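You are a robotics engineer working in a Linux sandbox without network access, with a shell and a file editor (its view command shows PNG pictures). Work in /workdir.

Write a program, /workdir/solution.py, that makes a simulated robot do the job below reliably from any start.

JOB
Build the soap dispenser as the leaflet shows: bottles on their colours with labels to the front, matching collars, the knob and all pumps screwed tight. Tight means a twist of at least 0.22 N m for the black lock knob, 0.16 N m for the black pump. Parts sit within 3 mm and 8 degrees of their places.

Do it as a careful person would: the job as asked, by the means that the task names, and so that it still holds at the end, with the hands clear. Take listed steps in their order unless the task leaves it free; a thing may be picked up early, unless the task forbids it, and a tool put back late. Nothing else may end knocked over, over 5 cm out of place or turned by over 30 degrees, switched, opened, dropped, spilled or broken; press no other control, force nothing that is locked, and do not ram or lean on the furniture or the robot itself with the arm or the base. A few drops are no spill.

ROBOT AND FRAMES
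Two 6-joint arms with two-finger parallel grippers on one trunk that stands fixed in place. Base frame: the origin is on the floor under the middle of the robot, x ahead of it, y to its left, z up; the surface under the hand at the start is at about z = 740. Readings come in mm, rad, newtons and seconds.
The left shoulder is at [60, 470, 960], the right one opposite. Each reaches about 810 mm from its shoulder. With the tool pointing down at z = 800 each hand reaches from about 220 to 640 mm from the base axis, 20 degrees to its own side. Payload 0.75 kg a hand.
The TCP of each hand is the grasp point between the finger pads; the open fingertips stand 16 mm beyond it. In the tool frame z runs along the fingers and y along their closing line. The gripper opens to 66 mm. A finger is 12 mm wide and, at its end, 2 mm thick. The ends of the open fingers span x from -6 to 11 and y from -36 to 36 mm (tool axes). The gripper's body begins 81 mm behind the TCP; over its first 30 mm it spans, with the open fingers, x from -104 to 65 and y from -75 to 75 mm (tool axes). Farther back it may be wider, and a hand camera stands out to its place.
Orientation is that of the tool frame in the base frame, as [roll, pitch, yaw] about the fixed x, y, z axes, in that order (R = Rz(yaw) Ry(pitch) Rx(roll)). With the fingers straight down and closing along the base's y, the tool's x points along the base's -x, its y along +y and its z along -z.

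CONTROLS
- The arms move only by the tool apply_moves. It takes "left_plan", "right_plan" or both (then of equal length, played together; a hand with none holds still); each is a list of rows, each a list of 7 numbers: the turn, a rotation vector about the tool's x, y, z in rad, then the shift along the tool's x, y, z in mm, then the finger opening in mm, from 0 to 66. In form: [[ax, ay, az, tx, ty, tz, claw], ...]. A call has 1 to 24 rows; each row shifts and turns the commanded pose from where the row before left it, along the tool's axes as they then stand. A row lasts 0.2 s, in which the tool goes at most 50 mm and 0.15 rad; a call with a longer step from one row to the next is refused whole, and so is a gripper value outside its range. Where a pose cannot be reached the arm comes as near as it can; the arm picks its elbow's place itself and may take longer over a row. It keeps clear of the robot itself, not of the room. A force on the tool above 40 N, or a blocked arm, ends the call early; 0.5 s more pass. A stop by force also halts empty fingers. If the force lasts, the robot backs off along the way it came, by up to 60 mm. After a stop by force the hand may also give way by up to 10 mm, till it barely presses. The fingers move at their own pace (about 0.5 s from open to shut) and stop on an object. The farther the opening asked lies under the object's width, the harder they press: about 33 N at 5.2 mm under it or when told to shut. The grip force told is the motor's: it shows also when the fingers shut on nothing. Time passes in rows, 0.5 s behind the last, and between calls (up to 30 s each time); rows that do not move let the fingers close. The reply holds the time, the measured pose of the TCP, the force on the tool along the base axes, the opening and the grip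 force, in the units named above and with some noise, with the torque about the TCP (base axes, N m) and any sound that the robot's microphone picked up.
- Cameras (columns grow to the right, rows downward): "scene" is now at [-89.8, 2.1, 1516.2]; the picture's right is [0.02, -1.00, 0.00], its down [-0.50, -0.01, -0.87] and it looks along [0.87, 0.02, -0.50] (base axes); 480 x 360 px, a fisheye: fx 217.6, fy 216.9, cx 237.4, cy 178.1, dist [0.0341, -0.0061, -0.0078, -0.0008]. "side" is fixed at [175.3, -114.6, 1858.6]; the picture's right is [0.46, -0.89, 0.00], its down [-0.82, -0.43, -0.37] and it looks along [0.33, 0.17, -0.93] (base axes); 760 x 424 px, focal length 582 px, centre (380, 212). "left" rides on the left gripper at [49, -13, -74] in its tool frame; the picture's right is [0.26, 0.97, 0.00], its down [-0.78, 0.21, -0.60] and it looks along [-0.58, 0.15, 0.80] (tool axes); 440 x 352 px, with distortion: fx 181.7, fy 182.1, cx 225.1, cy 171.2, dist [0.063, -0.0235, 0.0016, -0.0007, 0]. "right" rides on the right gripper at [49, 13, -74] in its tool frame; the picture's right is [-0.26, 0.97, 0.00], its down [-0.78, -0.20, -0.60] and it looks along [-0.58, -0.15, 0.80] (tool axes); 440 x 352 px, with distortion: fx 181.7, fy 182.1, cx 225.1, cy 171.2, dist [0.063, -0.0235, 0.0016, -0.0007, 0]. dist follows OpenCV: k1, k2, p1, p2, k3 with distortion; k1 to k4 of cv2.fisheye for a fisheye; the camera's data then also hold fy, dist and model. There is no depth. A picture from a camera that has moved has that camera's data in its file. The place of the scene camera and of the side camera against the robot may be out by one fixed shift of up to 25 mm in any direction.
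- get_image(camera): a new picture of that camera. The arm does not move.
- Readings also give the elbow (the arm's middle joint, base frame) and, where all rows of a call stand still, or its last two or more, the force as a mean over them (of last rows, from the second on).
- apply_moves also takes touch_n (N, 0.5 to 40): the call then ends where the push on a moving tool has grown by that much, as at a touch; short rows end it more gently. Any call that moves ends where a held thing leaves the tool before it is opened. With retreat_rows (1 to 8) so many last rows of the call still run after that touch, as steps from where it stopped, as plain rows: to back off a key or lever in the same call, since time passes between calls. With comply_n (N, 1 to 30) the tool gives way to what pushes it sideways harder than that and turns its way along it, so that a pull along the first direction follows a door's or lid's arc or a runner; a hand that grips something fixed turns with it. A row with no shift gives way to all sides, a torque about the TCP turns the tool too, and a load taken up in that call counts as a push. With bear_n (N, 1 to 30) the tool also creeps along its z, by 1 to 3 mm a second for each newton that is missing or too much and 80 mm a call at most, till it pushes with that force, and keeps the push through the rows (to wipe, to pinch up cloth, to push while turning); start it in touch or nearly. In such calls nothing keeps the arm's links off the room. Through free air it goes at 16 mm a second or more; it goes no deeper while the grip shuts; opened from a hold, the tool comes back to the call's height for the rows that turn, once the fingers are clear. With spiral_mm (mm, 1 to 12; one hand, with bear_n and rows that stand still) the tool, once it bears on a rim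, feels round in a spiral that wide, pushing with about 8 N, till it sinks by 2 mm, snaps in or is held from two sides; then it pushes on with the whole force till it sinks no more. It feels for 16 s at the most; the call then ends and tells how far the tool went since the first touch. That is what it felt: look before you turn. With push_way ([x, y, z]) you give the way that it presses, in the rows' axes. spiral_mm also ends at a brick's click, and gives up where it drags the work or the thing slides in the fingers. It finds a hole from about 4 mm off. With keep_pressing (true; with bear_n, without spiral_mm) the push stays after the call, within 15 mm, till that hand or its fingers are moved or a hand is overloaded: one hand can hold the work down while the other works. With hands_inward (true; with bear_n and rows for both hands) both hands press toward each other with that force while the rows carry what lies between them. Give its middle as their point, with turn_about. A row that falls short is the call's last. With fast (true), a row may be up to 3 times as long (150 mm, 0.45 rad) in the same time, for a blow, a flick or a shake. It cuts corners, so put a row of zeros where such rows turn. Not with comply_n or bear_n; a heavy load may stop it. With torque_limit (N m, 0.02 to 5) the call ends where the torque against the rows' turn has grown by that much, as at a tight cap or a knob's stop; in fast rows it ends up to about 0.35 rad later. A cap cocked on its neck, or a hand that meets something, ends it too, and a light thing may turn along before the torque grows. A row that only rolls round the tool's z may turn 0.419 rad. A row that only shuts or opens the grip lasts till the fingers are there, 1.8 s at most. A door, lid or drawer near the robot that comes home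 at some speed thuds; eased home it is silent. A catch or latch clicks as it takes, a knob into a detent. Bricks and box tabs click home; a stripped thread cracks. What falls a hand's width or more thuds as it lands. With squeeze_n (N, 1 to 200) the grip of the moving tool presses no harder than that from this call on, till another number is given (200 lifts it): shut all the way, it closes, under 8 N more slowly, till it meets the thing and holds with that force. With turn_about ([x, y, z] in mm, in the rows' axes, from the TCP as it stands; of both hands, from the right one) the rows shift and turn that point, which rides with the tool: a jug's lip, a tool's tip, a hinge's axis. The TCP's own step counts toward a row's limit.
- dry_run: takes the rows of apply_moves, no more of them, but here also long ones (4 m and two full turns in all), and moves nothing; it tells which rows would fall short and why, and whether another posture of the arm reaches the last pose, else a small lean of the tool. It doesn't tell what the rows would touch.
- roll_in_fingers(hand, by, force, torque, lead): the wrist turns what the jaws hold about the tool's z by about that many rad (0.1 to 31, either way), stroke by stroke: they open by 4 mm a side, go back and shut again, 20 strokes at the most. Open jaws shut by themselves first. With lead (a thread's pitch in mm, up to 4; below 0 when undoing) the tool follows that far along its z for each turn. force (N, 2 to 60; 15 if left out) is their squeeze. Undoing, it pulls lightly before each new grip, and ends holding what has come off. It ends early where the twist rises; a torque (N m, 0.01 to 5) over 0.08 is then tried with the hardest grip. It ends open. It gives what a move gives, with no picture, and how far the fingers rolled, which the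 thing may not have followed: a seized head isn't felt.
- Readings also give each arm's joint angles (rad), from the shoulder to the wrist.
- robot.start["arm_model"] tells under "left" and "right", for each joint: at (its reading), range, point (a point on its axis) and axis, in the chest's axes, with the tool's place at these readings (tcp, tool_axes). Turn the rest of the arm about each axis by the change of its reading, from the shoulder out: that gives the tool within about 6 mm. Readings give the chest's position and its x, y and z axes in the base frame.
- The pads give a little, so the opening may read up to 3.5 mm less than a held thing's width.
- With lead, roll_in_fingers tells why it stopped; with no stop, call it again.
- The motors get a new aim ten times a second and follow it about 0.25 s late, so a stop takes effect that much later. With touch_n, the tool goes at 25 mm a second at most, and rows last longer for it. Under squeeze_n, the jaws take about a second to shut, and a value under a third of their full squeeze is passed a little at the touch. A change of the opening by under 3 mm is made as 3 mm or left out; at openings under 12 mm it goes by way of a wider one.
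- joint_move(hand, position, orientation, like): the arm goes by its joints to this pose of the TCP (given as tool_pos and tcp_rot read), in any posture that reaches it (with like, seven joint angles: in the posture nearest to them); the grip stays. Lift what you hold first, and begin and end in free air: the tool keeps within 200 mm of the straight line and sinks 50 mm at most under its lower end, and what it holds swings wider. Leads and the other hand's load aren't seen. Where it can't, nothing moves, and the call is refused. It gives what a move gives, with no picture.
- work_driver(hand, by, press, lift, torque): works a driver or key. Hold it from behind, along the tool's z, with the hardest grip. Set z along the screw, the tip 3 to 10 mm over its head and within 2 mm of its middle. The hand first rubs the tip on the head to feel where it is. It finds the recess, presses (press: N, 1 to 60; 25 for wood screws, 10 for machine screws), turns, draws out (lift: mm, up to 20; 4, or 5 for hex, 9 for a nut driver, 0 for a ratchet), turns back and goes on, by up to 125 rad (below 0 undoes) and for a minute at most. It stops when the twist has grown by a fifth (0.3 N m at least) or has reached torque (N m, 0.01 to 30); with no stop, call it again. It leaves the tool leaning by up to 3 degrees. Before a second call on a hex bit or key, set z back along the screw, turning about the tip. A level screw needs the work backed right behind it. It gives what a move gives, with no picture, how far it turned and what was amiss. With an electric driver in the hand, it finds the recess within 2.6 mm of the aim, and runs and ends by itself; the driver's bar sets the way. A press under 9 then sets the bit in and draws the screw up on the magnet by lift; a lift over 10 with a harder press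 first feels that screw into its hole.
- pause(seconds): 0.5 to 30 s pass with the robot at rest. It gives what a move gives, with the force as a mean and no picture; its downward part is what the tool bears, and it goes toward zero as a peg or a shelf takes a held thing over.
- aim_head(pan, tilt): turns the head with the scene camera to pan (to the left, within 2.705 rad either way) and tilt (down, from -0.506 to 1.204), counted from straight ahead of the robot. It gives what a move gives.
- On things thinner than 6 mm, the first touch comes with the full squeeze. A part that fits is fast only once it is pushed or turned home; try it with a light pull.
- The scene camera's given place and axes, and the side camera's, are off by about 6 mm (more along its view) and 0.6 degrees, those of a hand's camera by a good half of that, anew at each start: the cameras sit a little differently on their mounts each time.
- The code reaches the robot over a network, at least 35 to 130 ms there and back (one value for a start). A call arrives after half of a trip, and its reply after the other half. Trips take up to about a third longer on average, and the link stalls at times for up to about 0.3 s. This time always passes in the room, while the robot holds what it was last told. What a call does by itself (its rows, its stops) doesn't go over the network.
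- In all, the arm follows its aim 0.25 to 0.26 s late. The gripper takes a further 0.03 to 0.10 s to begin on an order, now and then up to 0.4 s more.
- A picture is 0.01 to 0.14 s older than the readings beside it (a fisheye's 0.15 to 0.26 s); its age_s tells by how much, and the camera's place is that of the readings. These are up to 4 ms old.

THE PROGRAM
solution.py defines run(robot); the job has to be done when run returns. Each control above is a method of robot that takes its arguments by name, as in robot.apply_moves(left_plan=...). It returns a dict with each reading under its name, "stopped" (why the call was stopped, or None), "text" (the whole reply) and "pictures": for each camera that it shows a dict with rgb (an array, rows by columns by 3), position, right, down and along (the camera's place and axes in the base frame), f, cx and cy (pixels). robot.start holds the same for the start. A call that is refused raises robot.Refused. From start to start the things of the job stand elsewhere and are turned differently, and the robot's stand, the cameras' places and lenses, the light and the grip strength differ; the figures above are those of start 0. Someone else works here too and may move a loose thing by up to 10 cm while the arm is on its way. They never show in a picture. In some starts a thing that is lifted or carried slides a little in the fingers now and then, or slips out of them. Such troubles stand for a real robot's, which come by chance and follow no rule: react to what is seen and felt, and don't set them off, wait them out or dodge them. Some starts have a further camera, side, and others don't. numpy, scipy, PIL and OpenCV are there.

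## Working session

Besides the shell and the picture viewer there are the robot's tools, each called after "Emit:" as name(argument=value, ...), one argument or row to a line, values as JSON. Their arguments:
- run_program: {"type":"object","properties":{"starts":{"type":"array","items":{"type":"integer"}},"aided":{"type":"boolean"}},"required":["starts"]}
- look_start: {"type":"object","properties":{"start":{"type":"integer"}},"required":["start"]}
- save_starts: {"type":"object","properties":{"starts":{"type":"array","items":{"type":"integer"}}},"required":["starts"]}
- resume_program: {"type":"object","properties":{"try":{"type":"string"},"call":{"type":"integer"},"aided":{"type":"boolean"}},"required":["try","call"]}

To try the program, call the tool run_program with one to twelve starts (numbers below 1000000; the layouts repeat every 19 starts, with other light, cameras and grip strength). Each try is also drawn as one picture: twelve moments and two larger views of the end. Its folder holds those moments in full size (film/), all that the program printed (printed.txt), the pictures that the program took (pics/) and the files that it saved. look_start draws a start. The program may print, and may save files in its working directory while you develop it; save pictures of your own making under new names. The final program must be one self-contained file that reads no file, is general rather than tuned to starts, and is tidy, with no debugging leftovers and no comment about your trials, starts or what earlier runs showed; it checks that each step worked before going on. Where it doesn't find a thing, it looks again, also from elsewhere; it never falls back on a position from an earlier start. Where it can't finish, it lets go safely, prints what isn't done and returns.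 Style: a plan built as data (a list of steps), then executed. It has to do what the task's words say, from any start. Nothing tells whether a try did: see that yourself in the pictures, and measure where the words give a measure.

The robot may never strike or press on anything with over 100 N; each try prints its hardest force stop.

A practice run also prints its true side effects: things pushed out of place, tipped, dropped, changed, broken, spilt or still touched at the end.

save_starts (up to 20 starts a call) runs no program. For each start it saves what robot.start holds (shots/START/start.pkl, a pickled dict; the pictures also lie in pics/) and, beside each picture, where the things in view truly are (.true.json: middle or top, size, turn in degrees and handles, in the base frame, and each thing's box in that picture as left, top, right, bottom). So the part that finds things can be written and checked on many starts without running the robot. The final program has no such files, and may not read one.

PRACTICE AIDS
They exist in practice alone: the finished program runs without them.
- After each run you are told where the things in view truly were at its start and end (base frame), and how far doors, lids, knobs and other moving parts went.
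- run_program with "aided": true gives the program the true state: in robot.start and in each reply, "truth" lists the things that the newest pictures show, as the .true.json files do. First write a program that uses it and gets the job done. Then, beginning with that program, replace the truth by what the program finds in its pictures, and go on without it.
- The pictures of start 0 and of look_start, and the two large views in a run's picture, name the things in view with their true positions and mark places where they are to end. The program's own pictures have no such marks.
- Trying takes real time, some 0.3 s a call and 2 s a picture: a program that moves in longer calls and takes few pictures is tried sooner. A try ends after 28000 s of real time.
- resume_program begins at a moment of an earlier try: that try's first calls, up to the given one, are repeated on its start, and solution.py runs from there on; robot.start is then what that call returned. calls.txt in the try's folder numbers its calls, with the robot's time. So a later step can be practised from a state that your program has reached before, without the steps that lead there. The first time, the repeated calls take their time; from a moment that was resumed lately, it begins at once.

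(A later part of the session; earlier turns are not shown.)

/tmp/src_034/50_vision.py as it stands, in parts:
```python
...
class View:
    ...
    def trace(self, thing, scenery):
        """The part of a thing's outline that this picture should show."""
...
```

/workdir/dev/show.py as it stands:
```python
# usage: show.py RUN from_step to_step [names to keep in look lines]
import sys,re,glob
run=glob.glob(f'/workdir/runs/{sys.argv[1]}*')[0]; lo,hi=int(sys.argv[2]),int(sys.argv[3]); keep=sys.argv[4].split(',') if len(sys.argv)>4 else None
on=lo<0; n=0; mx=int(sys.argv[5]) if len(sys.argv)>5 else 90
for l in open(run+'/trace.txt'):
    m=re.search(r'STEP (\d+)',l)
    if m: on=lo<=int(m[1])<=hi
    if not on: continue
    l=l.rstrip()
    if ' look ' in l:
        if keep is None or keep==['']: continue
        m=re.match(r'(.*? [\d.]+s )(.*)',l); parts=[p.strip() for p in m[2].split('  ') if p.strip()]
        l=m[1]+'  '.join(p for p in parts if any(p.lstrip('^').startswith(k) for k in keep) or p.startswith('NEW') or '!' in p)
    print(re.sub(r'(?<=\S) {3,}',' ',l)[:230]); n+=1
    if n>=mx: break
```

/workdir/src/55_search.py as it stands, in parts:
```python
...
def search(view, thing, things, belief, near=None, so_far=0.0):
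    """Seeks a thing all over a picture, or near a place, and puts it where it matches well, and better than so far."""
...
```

```bash
cd /workdir; python3 dev/show.py 035_start132 5 5 "" 200 | grep -v "settle\|^.*grip \[1\] 46" | cut -c1-170 | head -130
```

```text
#257 t389 STEP 5 screw the lock knob tight
#257 t389  strokes right lean 0.21 span 0.7
#263 t395 grip [1] 0 -> 26.7 F(7,6,9) grip 24.3
#265 t397 on [1] True 0.70 made 0.68 twist 0.06 lead 19 w 26.5 slant 0.06 F(8,8,7) M(-0.42,0.00,0.06)
#269 t402 on [1] True -0.68 made -0.68 twist -0.00 lead -1 w 46.4 slant -0.08 F(7,7,-0) M(-0.07,0.03,0.00)
#272 t404 grip [1] 0 -> 27.0 F(10,10,3) grip 25.3
#274 t407 on [1] True 0.70 made 0.69 twist 0.09 lead 14 w 26.7 slant 0.07 F(-9,-9,-2) M(-0.04,-0.31,0.09)
#278 t411 on [1] True -0.69 made -0.68 twist -0.00 lead -4 w 45.6 slant -0.08 F(8,9,1) M(-0.05,0.10,-0.01)
#281 t413 grip [1] 0 -> 27.3 F(-2,-2,4) grip 24.7
#283 t416 on [1] True 0.70 made 0.68 twist 0.06 lead 21 w 26.5 slant 0.07 F(-8,-9,-3) M(-0.22,-0.27,0.06)
#287 t420  strokes right lean 0.21 span 5.2
#296 t434 grip [1] 0 -> 27.3 F(-3,-3,-0) grip 25.0
#297 t438 on [1] True 5.25 made 5.25 twist 0.02 lead 9 w 26.7 slant 0.10 F(5,6,2) M(-0.10,0.15,0.03)
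#301 t445 on [1] True -5.25 made -5.25 twist -0.05 lead -3 w 45.6 slant -0.10 F(8,9,0) M(-0.11,0.08,-0.05)
#306 t449 grip [1] 0 -> 27.0 F(-5,-5,-2) grip 24.7
#307 t453 on [1] True 5.25 made 5.25 twist 0.05 lead 10 w 26.7 slant 0.10 F(-10,-10,-2) M(0.09,-0.02,0.03)
#311 t459 on [1] True -5.25 made -5.24 twist -0.00 lead -4 w 45.6 slant -0.10 F(-2,-1,-2) M(0.01,-0.05,0.00)
#314 t462 grip [1] 0 -> 26.7 F(-8,-7,1) grip 24.7
#315 t466 on [1] True 5.25 made 5.25 twist 0.03 lead 7 w 26.2 slant 0.10 F(8,8,4) M(-0.12,0.12,0.04)
#319 t473 on [1] True -5.25 made -5.25 twist 0.01 lead -5 w 46.2 slant -0.11 F(-3,-3,-2) M(0.07,0.01,0.00)
#324 t477 grip [1] 0 -> 26.7 F(-2,-2,0) grip 24.6
#325 t481 on [1] True 5.25 made 5.26 twist 0.05 lead -1 w 26.5 slant 0.10 F(-11,-11,-3) M(0.08,-0.08,0.03)
#329 t486 on [1] True -5.26 made -5.25 twist -0.02 lead -9 w 45.6 slant -0.10 F(-8,-9,-2) M(0.13,-0.05,-0.03)
#332 t488 grip [1] 0 -> 26.7 F(-9,-8,0) grip 25.0
#333 t492 on [1] True 5.25 made 5.25 twist 0.01 lead 11 w 26.7 slant 0.09 F(-0,-0,0) M(-0.08,0.11,0.01)
#337 t499 on [1] True -5.25 made -5.24 twist -0.02 lead -11 w 45.6 slant -0.11 F(5,4,-1) M(0.05,-0.02,-0.02)
#343 t504 grip [1] 0 -> 26.7 F(11,12,-1) grip 25.1
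#344 t508 on [1] True 5.25 made 5.25 twist 0.00 lead 7 w 26.2 slant 0.10 F(6,8,5) M(-0.28,0.17,0.03)
#348 t515 on [1] True -5.25 made -5.25 twist -0.04 lead -7 w 46.2 slant -0.12 F(5,5,-1) M(-0.16,0.07,-0.01)
#355 t520  TROUBLE the fingers did not get round the knob
#358 t523  strokes right lean 0.28 span 2.4
#364 t532 grip [1] 0 -> 29.2 F(11,12,0) grip 25.4
#365 t534 on [1] True 2.40 made 2.39 twist 0.05 lead 12 w 27.8 slant 0.26 F(2,2,-0) M(-0.23,-0.13,0.04)
#369 t539 on [1] True -2.39 made -2.39 twist -0.01 lead -1 w 45.9 slant -0.25 F(6,7,-1) M(0.02,0.05,-0.02)
#374 t544 grip [1] 0 -> 28.9 F(-2,-2,3) grip 24.7
#375 t546 on [1] True 2.33 made 2.31 twist 0.22 lead 24 w 28.4 slant 0.25 F(1,1,7) M(-0.08,-0.15,0.22)
#376 t547 on [1] True 0.07 made 2.38 twist 0.14 lead 24 w 28.4 slant 0.26 F(3,3,3) M(-0.14,-0.19,0.14)
#380 t552 on [1] True -2.38 made -2.37 twist 0.04 lead -11 w 46.2 slant -0.24 F(-6,-6,-2) M(0.11,-0.11,0.04)
#385 t555 grip [1] 0 -> 28.1 F(4,3,3) grip 25.3
#386 t560 on [1] True 0.70 made 0.67 twist 0.32 lead 36 w 27.3 slant -0.14 F(-8,-9,1) M(0.11,-0.07,0.32)
#387 t561 on [1] True 0.03 made 0.70 twist 0.29 lead 31 w 27.3 slant -0.14 F(17,16,-0) M(-0.11,0.17,0.28)
#388 t562 on [1] True 0.03 made 0.73 twist 0.27 lead 32 w 27.3 slant -0.12 F(-9,-11,2) M(0.03,-0.14,0.27)
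#389 t562 on [1] True 0.03 made 0.77 twist 0.23 lead 28 w 27.3 slant -0.12 F(0,-1,10) M(0.00,-0.09,0.23)
#390 t563 on [1] True 0.03 made 0.80 twist 0.27 lead 30 w 27.3 slant -0.11 F(1,-0,5) M(0.04,-0.04,0.27)
#391 t564 on [1] True 0.03 made 0.84 twist 0.23 lead 20 w 27.3 slant -0.10 F(2,1,8) M(0.00,0.23,0.23)
#392 t564 on [1] True 0.03 made 0.86 twist 0.23 lead 27 w 27.3 slant -0.09 F(-6,-6,5) M(0.08,-0.03,0.23)
#393 t565 on [1] True 0.03 made 0.90 twist 0.17 lead 19 w 27.3 slant -0.08 F(5,5,5) M(-0.08,0.21,0.17)
#394 t566 on [1] True 0.03 made 0.93 twist 0.16 lead 17 w 27.0 slant -0.07 F(1,1,8) M(-0.04,0.11,0.16)
#395 t567 on [1] True 0.03 made 0.98 twist -0.02 lead -1 w 26.7 slant -0.06 F(-4,-4,1) M(0.13,-0.08,-0.02)
#396 t568 on [1] True 0.03 made 1.00 twist 0.04 lead 7 w 26.7 slant -0.05 F(-13,-15,3) M(0.13,0.01,0.04)
#397 t568 on [1] True 0.03 made 1.02 twist 0.09 lead 10 w 26.5 slant -0.05 F(14,14,-1) M(-0.13,0.16,0.08)
#398 t569 on [1] True 0.03 made 1.05 twist 0.14 lead 14 w 26.2 slant -0.04 F(-10,-13,2) M(0.09,-0.08,0.14)
#406 t584 grip [1] 0 -> 35.9 F(-9,-9,1) grip 24.7
#406 t584  TROUBLE the fingers missed the knob
#408 t586 grip [1] 59.9 -> 59.7 F(-1,-1,-0) grip 0.1
#409 t588  strokes right lean 0.28 span 2.4
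#414 t593 grip [1] 0 -> 28.6 F(9,10,7) grip 25.0
#415 t595 >> tighten>on stopped in row 5 (right hand): the torque grew by the amount asked; the commanded pose is now the measured one
#415 t595 on [1] False 0.70 made 0.18 twist -0.08 lead 0 w 28.6 slant -0.22 F(-5,-5,-3) M(0.09,0.14,-0.07)
#416 t596 on [1] True 0.03 made 0.18 twist 0.30 lead 39 w 28.6 slant -0.23 F(8,4,3) M(-0.29,0.43,0.28)
#417 t597 on [1] True 0.03 made 0.20 twist 0.32 lead 50 w 28.6 slant -0.23 F(-8,-11,-2) M(-0.01,0.06,0.33)
#418 t598 on [1] True 0.03 made 0.23 twist 0.26 lead 50 w 28.6 slant -0.22 F(-9,-10,-3) M(-0.11,-0.03,0.28)
#419 t598 on [1] True 0.03 made 0.26 twist 0.31 lead 50 w 28.6 slant -0.22 F(-8,-11,-3) M(-0.13,-0.07,0.32)
#420 t599 on [1] True 0.03 made 0.31 twist 0.14 lead 32 w 28.4 slant -0.21 F(-4,-6,-2) M(-0.18,0.17,0.15)
#421 t600 on [1] True 0.03 made 0.33 twist 0.24 lead 44 w 28.1 slant -0.20 F(-1,-5,3) M(-0.30,0.41,0.24)
#422 t600 on [1] True 0.03 made 0.36 twist 0.13 lead 42 w 27.8 slant -0.19 F(-12,-16,-2) M(-0.12,0.06,0.16)
#423 t601 on [1] True 0.03 made 0.39 twist 0.24 lead 45 w 27.8 slant -0.19 F(-9,-11,2) M(-0.11,0.22,0.26)
#424 t602 on [1] True 0.03 made 0.41 twist 0.23 lead 46 w 27.5 slant -0.18 F(-10,-14,1) M(-0.07,0.23,0.26)
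#425 t603 on [1] True 0.03 made 0.44 twist 0.37 lead 46 w 27.5 slant -0.18 F(-2,-5,6) M(-0.36,0.41,0.37)
#426 t604 on [1] True 0.03 made 0.47 twist 0.36 lead 54 w 27.3 slant -0.17 F(-3,-6,7) M(-0.54,0.48,0.37)
#434 t612 grip [1] 0 -> 28.6 F(-12,-11,0) grip 25.6
#435 t614 >> tighten>on stopped in row 5 (right hand): the torque grew by the amount asked; the commanded pose is now the measured one
#435 t614 on [1] False 0.70 made 0.19 twist -0.08 lead 0 w 28.6 slant -0.23 F(-5,-5,-1) M(0.08,0.15,-0.07)
#436 t615 on [1] True 0.03 made 0.19 twist 0.21 lead 34 w 28.4 slant -0.23 F(-0,-4,-4) M(0.02,0.23,0.20)
#437 t615 on [1] True 0.03 made 0.20 twist 0.40 lead 52 w 28.4 slant -0.23 F(10,9,-4) M(-0.29,0.34,0.38)
#438 t616 on [1] True 0.03 made 0.24 twist 0.31 lead 46 w 28.4 slant -0.22 F(2,-0,-7) M(-0.28,0.26,0.30)
#439 t617 on [1] True 0.03 made 0.26 twist 0.39 lead 56 w 28.4 slant -0.22 F(6,4,6) M(-0.35,0.45,0.38)
#440 t618 on [1] True 0.03 made 0.30 twist 0.22 lead 43 w 28.4 slant -0.21 F(-11,-13,-7) M(-0.07,0.01,0.24)
#441 t618 on [1] True 0.03 made 0.35 twist 0.17 lead 28 w 28.1 slant -0.20 F(0,-2,-7) M(-0.05,0.09,0.17)
#442 t619 on [1] True 0.03 made 0.37 twist 0.27 lead 37 w 27.8 slant -0.20 F(6,4,-1) M(-0.23,0.36,0.25)
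#443 t620 on [1] True 0.03 made 0.40 twist 0.13 lead 34 w 27.5 slant -0.19 F(-16,-19,-7) M(-0.01,0.11,0.18)
#444 t621 on [1] True 0.03 made 0.42 twist 0.25 lead 42 w 27.5 slant -0.19 F(-4,-5,1) M(-0.13,0.28,0.26)
#445 t622 on [1] True 0.03 made 0.45 twist 0.15 lead 45 w 27.3 slant -0.18 F(-8,-10,-5) M(-0.20,0.24,0.17)
#454 t632 grip [1] 0 -> 28.4 F(-12,-11,-1) grip 25.1
#455 t636 on [1] True 0.70 made 0.69 twist 0.16 lead 14 w 25.4 slant -0.12 F(-6,-8,7) M(-0.22,0.42,0.18)
#456 t639 >> tighten>on stopped in row 8 (right hand): the held thing left the tool; the commanded pose is now the measured one
#456 t639 on [1] False 0.70 made 1.14 twist -0.03 lead 0 w 0.0 slant -0.01 F(-8,-9,-1) M(0.11,-0.04,-0.03)
#468 t653 grip [1] 0 -> 28.4 F(5,6,5) grip 24.6
#469 t655 >> tighten>on stopped in row 7 (right hand): the torque grew by the amount asked; the commanded pose is now the measured one
#469 t655 on [1] False 0.70 made 0.29 twist -0.09 lead 0 w 27.8 slant -0.21 F(-9,-10,-4) M(0.11,0.19,-0.07)
#470 t656 on [1] True 0.03 made 0.28 twist 0.19 lead 33 w 27.8 slant -0.21 F(3,3,6) M(-0.33,0.52,0.18)
#471 t657 on [1] True 0.03 made 0.29 twist 0.36 lead 55 w 27.8 slant -0.21 F(1,0,3) M(-0.23,0.41,0.35)
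#472 t658 on [1] True 0.03 made 0.32 twist 0.26 lead 52 w 27.8 slant -0.20 F(-16,-18,-7) M(-0.07,0.13,0.29)
#473 t658 on [1] True 0.03 made 0.35 twist 0.31 lead 59 w 27.8 slant -0.20 F(-17,-18,-6) M(-0.08,0.02,0.34)
#474 t659 on [1] True 0.03 made 0.37 twist 0.39 lead 64 w 27.8 slant -0.19 F(9,10,0) M(-0.33,0.19,0.37)
#475 t660 on [1] True 0.03 made 0.40 twist 0.37 lead 64 w 27.8 slant -0.19 F(-8,-10,0) M(-0.18,0.29,0.39)
#476 t661 on [1] True 0.03 made 0.45 twist 0.11 lead 43 w 27.3 slant -0.17 F(-17,-19,-5) M(-0.10,-0.02,0.15)
#477 t662 on [1] True 0.03 made 0.49 twist 0.21 lead 40 w 27.0 slant -0.17 F(2,3,5) M(-0.28,0.33,0.20)
#478 t662 on [1] True 0.03 made 0.51 twist 0.23 lead 46 w 27.0 slant -0.16 F(-12,-14,-2) M(0.01,0.13,0.25)
#479 t663 on [1] True 0.03 made 0.54 twist 0.27 lead 48 w 26.7 slant -0.16 F(-2,-4,4) M(-0.25,0.43,0.27)
#480 t664 on [1] True 0.03 made 0.57 twist 0.24 lead 45 w 26.7 slant -0.15 F(-17,-18,-5) M(-0.06,-0.02,0.26)
#481 t665 on [1] True 0.03 made 0.59 twist 0.26 lead 52 w 26.7 slant -0.15 F(9,9,1) M(-0.25,0.30,0.24)
#493 t677 grip [1] 0 -> 28.9 F(-4,-4,-4) grip 24.9
#494 t683 on [1] True 0.70 made 0.67 twist 0.35 lead 39 w 25.7 slant -0.13 F(-5,-7,5) M(-0.02,0.17,0.37)
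#495 t684 on [1] True 0.03 made 0.73 twist 0.01 lead 2 w 22.7 slant -0.11 F(-16,-18,3) M(-0.08,0.15,0.07)
#504 t698 grip [1] 0 -> 36.2 F(-5,-6,2) grip 25.0
#504 t698  TROUBLE the fingers missed the knob
#506 t702 grip [1] 60.2 -> 60.2 F(7,7,-3) grip 0.0
#507 t703  strokes left lean 0.21 span 5.6
#515 t720 grip [1] 0 -> 27.3 F(-5,5,-1) grip 25.3
#516 t722 >> tighten>on stopped in row 5 (left hand): the torque grew by the amount asked; the commanded pose is now the measured one
#516 t722 on [1] False 0.70 made 0.21 twist -0.11 lead 0 w 27.3 slant -0.11 F(-8,9,0) M(-0.08,0.12,-0.12)
#517 t723 on [1] True 0.03 made 0.22 twist 0.15 lead -32 w 27.3 slant -0.11 F(3,-4,-8) M(-0.08,0.09,0.16)
#518 t724 on [1] True 0.03 made 0.24 twist 0.18 lead -36 w 27.3 slant -0.11 F(-14,16,-10) M(0.02,0.19,0.16)
#519 t724 on [1] True 0.03 made 0.26 twist 0.28 lead -44 w 27.3 slant -0.12 F(-15,17,-9) M(-0.11,0.18,0.24)
#520 t725 on [1] True 0.03 made 0.29 twist 0.25 lead -48 w 27.3 slant -0.12 F(12,-14,-4) M(0.12,0.40,0.27)
#521 t726 on [1] True 0.03 made 0.32 twist 0.33 lead -50 w 27.5 slant -0.13 F(-7,8,-5) M(-0.14,0.07,0.32)
#522 t727 on [1] True 0.03 made 0.35 twist 0.30 lead -50 w 27.8 slant -0.13 F(2,-2,-1) M(0.05,0.24,0.30)
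#523 t727 on [1] True 0.03 made 0.39 twist 0.20 lead -39 w 27.8 slant -0.14 F(-7,7,-6) M(0.12,0.33,0.20)
#524 t728 on [1] True 0.03 made 0.42 twist 0.19 lead -38 w 27.8 slant -0.14 F(-3,3,-4) M(0.13,0.25,0.19)
#525 t729 on [1] True 0.03 made 0.45 twist 0.27 lead -40 w 27.8 slant -0.15 F(8,-8,6) M(0.13,0.43,0.27)
#526 t730 on [1] True 0.03 made 0.49 twist 0.14 lead -33 w 27.8 slant -0.15 F(-10,10,-8) M(-0.10,0.08,0.14)
#527 t731 on [1] True 0.03 made 0.52 twist 0.15 lead -31 w 27.8 slant -0.15 F(-6,8,-5) M(0.02,0.23,0.15)
#528 t731 on [1] True 0.03 made 0.55 twist 0.14 lead -31 w 27.8 slant -0.16 F(8,-9,6) M(0.14,0.42,0.14)
#540 t743 grip [1] 0 -> 27.3 F(6,-6,0) grip 25.0
#541 t746 >> tighten>on stopped in row 6 (left hand): the torque grew by the amount asked; the commanded pose is now the measured one
#541 t746 on [1] False 0.70 made 0.29 twist -0.14 lead 0 w 27.0 slant -0.13 F(-2,2,-0) M(0.07,0.26,-0.14)
#542 t747 on [1] True 0.03 made 0.29 twist 0.21 lead -38 w 27.0 slant -0.13 F(6,-5,-6) M(-0.27,0.18,0.20)
#543 t748 on [1] True 0.03 made 0.30 twist 0.28 lead -56 w 27.3 slant -0.13 F(-4,3,-1) M(-0.02,0.26,0.29)
#544 t749 on [1] True 0.03 made 0.33 twist 0.27 lead -59 w 27.3 slant -0.14 F(-5,2,-2) M(-0.04,0.23,0.28)
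```

```bash
cd /workdir; cat > /tmp/wr.py <<'E'
import sys,re,glob
for run in sorted(sum((glob.glob(f'/workdir/runs/{p}*') for p in sys.argv[1:]),[])):
    try: L=open(run+'/trace.txt').read().split('\n')
    except: continue
    out=[];cur=None;step=None
    for l in L:
        m=re.search(r'STEP (\d+) (.*)',l)
        if m:
            step=int(m[1]); 
            if 'screw' in m[2]: cur=[]; out.append((step,cur))
            else: cur=None
        if cur is None: continue
        if 'strokes' in l: cur.append('['+l.split('strokes')[1].strip().replace('lean ','').replace('span ','')[:1]+l.split('lean')[1].replace(' span ','/')+']')
        if 'TROUBLE' in l: cur.append('T')
        m=re.search(r' on \[\d+\] (\w+) ([-\d.]+) made ([-\d.]+) twist ([-\d.]+) lead ([-\d]+) w ([\d.]+) slant ([-\d.]+)',l)
        if m and m[2]=='0.03':
            if not cur or not isinstance(cur[-1],list): cur.append([])
            cur[-1].append((float(m[4]),float(m[7])))
        elif m and float(m[2])>0 : cur.append('.')
        m=re.search(r'grip \[1\] 0 .* grip ([\d.]+)',l)
        if m: g=m[1]
    print(run.split('/')[-1],'grip',g if out else '')
    for step,cur in out:
        print('  ',step,''.join(c if isinstance(c,str) else ' <%.2f:'%c[0][1]+','.join('%d'%(100*t) for t,s in c)+'> ' for c in cur))
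E
python3 /tmp/wr.py 035
```

```text
035_start114 grip 33.1
   5 [l 0.14/1.2]..[l 0.14/5.6]....... <-0.13:5,27,37> 
   10 [l 0.14/5.6].... <0.13:28,35> 
   12 [l 0.36/1.9].....T[l 0.36/1.5]..... <0.18:23,28,25,32> 
   14 [r 0.21/5.7].... <0.16:35> 
035_start118 grip 21.4
   5 [r 0.14/1.2]..[r 0.14/5.7]......... <-0.04:13,31,25,31,21,24,14,21,19,11,16,15> . <-0.04:13,32,31,24,26,22,15,16,23,24,22,20> . <-0.04:9,37,28,26,30,26,23,22,21,19,20,13> . <-0.04:24,25,26,28,22,18,15,18,18,10,14,16> . <-0.04:17,28,27,30,16,20,20,21,24,18,18,10> . <-0.05:14,23,22,12,30,4,1> . <-0.04:21,39> 
   10 [l 0.00/5.6]............. <0.01:9,24,20,28,34> 
   12 [r 0.00/5.5]...... <0.00:17,25,24,21,28,30,27,25> 
   14 [r 0.00/5.7].......... <0.01:21,28,18,25,26,31> 
035_start122 grip 33.2
   5 [r 0.00/5.6].[r 0.00/5.6]...... <-0.02:9,31,48> 
   10 [r 0.00/5.6].... <0.00:26,33> 
   12 [r 0.00/5.6]..... <0.01:13,37> 
   14 [r 0.00/5.6]..... <-0.01:17,25,40> 
035_start123 grip 33.0
   5 [r 0.00/5.7].[r 0.00/5.7]...... <-0.02:13,41> 
   10 [l 0.00/5.7].... <-0.00:30,37> 
   12 [r 0.00/5.5]..T[r 0.00/5.6]... <-0.01:5,28,35> 
   14 [r 0.00/5.7].... <-0.00:28,34> 
035_start126 grip 23.3
   5 [r 0.28/0.5]T[r 0.28/0.5]....[r 0.28/2.4]............T[r 0.28/1.3]....... <0.09:32,40> 
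   10 [l 0.07/5.2]T[l 0.14/5.6]..... <0.10:20,18,23,20,25,28,28,25> 
   12 [r 0.14/5.5].......... <0.10:24,23,25,21,25,28> 
   14 [r 0.00/5.7].... <-0.01:22,25,21,31> 
035_start128 grip 32.9
   5 [r 0.45/0.3].......[r 0.45/0.9]............................................... <-0.07:25,24,26,20,7,11,12,15,9,15,16,11> . <0.10:-2,23,25,46> 
   10 [l 0.21/5.6].... <0.11:18,28> 
   12 [r 0.21/5.6].......... <0.11:12,36> 
   14 [r 0.00/5.7].... <-0.01:23,31> 
035_start131 grip 30.9
   5 [r 0.55/0.3].......[r 0.55/0.7]....................................................................... <0.00:3,22,26,27,18,28,34,21,26,23,26,27> . <0.08:-12,12,9,21,27,19,28,19,36,40> 
   10 [l 0.21/5.6].... <0.18:-2,7,7,2,6,14,2,9,2,1,9,10> .......... <-0.19:13,32> 
   12 [r 0.45/1.4]..........T[r 0.45/1.4]...... <0.23:4,0,3,2,6,7,9,2> ....... <0.12:-4,28,39> 
   14 [r 0.14/5.6]........... <0.07:4,34> 
035_start132 grip 24.9
   5 [r 0.21/0.7]...[r 0.21/5.2]......T[r 0.28/2.4].... <-0.14:28,27,23,27,23,23,17,16,-2,4,9,14> T[r 0.28/2.4]. <-0.23:30,32,26,31,14,24,13,24,23,37,36> . <-0.23:21,40,31,39,22,17,27,13,25,15> ... <-0.21:19,36,26,31,39,37,11,21,23,27,24,26> . <-0.11:1> T[l 0.21/5.6]. <-0.11:15,18,28,25,33,30,20,19,27,14,15,14> . <-0.13:21,28,27,28,27,15,1,16,-1,21> . <-0.13:18,19,21,28,21,20,23,-2> . <-0.12:18,22,30,35,23,26,28,28,25,7,11,15> . <-0.12:14,30,28,28,24,26,22,27,18,15,13,14> . <-0.12:21,28,37,24,32,27,25,21,24,24,22,21> . <-0.14:9,28,27,34,33,26,33,27,14,12,21,7> . <-0.13:14,23,26,20,32,27,28,27,25,22,16,11> . <-0.09:7,23,15,16,4,15,11,11,15,18,22,27> . <-0.14:16,25,35,43> 
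   10 [l 0.45/1.4]........................... <-0.00:22,18,21,15,22,21,16,24,19,25,26,25> . <0.06:19,31,23,26,21,23,23,23,24,20,26,28> . <0.27:35> 
   12 [r 0.45/1.4].................... <-0.00:21,18,13,18,12,23,28,28,27> 
   14 [r 0.07/5.6].................... <0.04:5,3,6,14,18,22,22,16,30> 
```

```bash
cd /workdir; grep -n "knob\|pump" src/30_shapes.py; python3 dev/show.py 035_start118 10 10 "pump" 200 | grep -v "settle\|^.*grip \[1\] 66" | cut -c1-200 | head -60
```

```text
121:    "knob": Shape([rod("black", 14, (0, 18.2), bevel=2.2)]),
122:    "pump": Shape([rod("black", 16.4, (-0.2, 18.8), bevel=2.2), rod("black", 11.5, (32.7, 44), bevel=1.2),
125:    "pump body": Shape([rod("black", 18.5, (-2, 21), traced=False), rod("black", 14, (21, 46), traced=False)]),
#559 t717 STEP 10 screw the pump of the orange bottle tight
#559 t717  strokes left lean 0.00 span 5.6
#563 t729 look l tighten 0.2s pump 0.99/72 (5,0,-1|0)
#566 t733 grip [1] 0 -> 21.0 F(-1,0,1) grip 21.9
#567 t737 on [1] True 5.60 made 5.60 twist -0.01 lead -6 w 21.0 slant -0.00 F(-1,1,-2) M(-0.06,-0.06,-0.01)
#571 t743 on [1] True -3.93 made -3.92 twist 0.02 lead 9 w 66.0 slant -0.01 F(-3,2,-3) M(-0.09,-0.08,0.02)
#572 t743 look l tighten 0.3s pump 1.00/60 (5,1,-3|0)
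#577 t748 grip [1] 0 -> 21.1 F(2,-3,-0) grip 22.0
#578 t751 on [1] True 3.92 made 3.92 twist 0.02 lead -9 w 21.1 slant -0.00 F(-3,2,-3) M(-0.15,-0.10,0.02)
#582 t758 on [1] True -5.60 made -5.59 twist 0.02 lead 10 w 66.0 slant -0.00 F(-0,-0,-1) M(-0.06,-0.16,0.02)
#583 t758 look l tighten 0.2s pump 1.00/62 (4,1,-3|-1)
#585 t761 grip [1] 0 -> 20.6 F(-2,2,2) grip 21.7
#586 t763 on [1] True 2.48 made 2.47 twist 0.05 lead -9 w 20.6 slant -0.00 F(4,-4,-4) M(0.12,-0.06,0.05)
#587 t766 on [1] True 0.70 made 3.17 twist 0.07 lead -7 w 20.6 slant -0.00 F(1,-2,-12) M(-0.10,-0.23,0.07)
#588 t770 on [1] True 0.70 made 3.87 twist 0.05 lead -10 w 20.6 slant -0.01 F(-1,-2,-7) M(-0.13,-0.08,0.04)
#589 t772 on [1] True 0.70 made 4.56 twist 0.05 lead -16 w 20.6 slant -0.01 F(-4,2,-15) M(-0.14,0.09,0.05)
#590 t776 on [1] True 0.70 made 5.27 twist 0.01 lead -8 w 20.6 slant -0.01 F(3,-5,-3) M(0.17,-0.11,0.01)
#591 t777 on [1] True 0.32 made 5.59 twist 0.08 lead -11 w 20.6 slant -0.00 F(-5,5,-14) M(0.18,0.11,0.08)
#595 t784 on [1] True -3.82 made -3.82 twist -0.01 lead 9 w 66.0 slant -0.00 F(-2,2,-1) M(-0.09,-0.06,-0.01)
#596 t784 look l tighten 0.3s pump 0.98/71 (7,0,-2|-0)
#599 t787 grip [1] 0 -> 21.2 F(4,-2,4) grip 22.4
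#600 t790 on [1] True 0.70 made 0.70 twist 0.03 lead -8 w 21.2 slant -0.00 F(-4,4,0) M(-0.11,0.02,0.03)
#601 t793 on [1] True 0.70 made 1.40 twist 0.06 lead -6 w 21.2 slant -0.00 F(6,-8,-1) M(0.02,0.09,0.04)
#602 t798 on [1] True 0.70 made 2.09 twist 0.04 lead -14 w 21.2 slant 0.00 F(-8,10,-11) M(-0.23,-0.10,0.06)
#603 t802 on [1] True 0.70 made 2.79 twist 0.03 lead -14 w 21.2 slant -0.00 F(-2,2,-8) M(-0.04,0.10,0.03)
#604 t805 >> tighten>on stopped in row 10 (left hand): the torque grew by the amount asked; the commanded pose is now the measured one
#604 t805 on [1] False 0.70 made 3.27 twist -0.09 lead 0 w 21.2 slant -0.00 F(2,-2,2) M(-0.08,0.11,-0.09)
#605 t806 on [1] True 0.03 made 3.28 twist 0.09 lead -23 w 21.4 slant 0.01 F(-6,6,-17) M(0.05,0.04,0.09)
#606 t807 on [1] True 0.03 made 3.30 twist 0.24 lead -40 w 21.4 slant 0.01 F(6,-4,-11) M(0.02,0.13,0.24)
#607 t808 on [1] True 0.03 made 3.33 twist 0.20 lead -40 w 21.4 slant 0.00 F(3,-3,-8) M(-0.03,0.18,0.21)
#608 t808 on [1] True 0.03 made 3.35 twist 0.29 lead -45 w 21.2 slant 0.00 F(4,-2,-11) M(0.06,0.17,0.30)
#609 t809 on [1] True 0.03 made 3.38 twist 0.34 lead -42 w 21.4 slant -0.00 F(-2,4,-13) M(-0.16,-0.02,0.32)
#613 t812 look l tighten 0.4s pump 0.82/68 (2,-0,-3|0)
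#613 t812  turned [np.float64(18.5), np.float64(40.72)]
```

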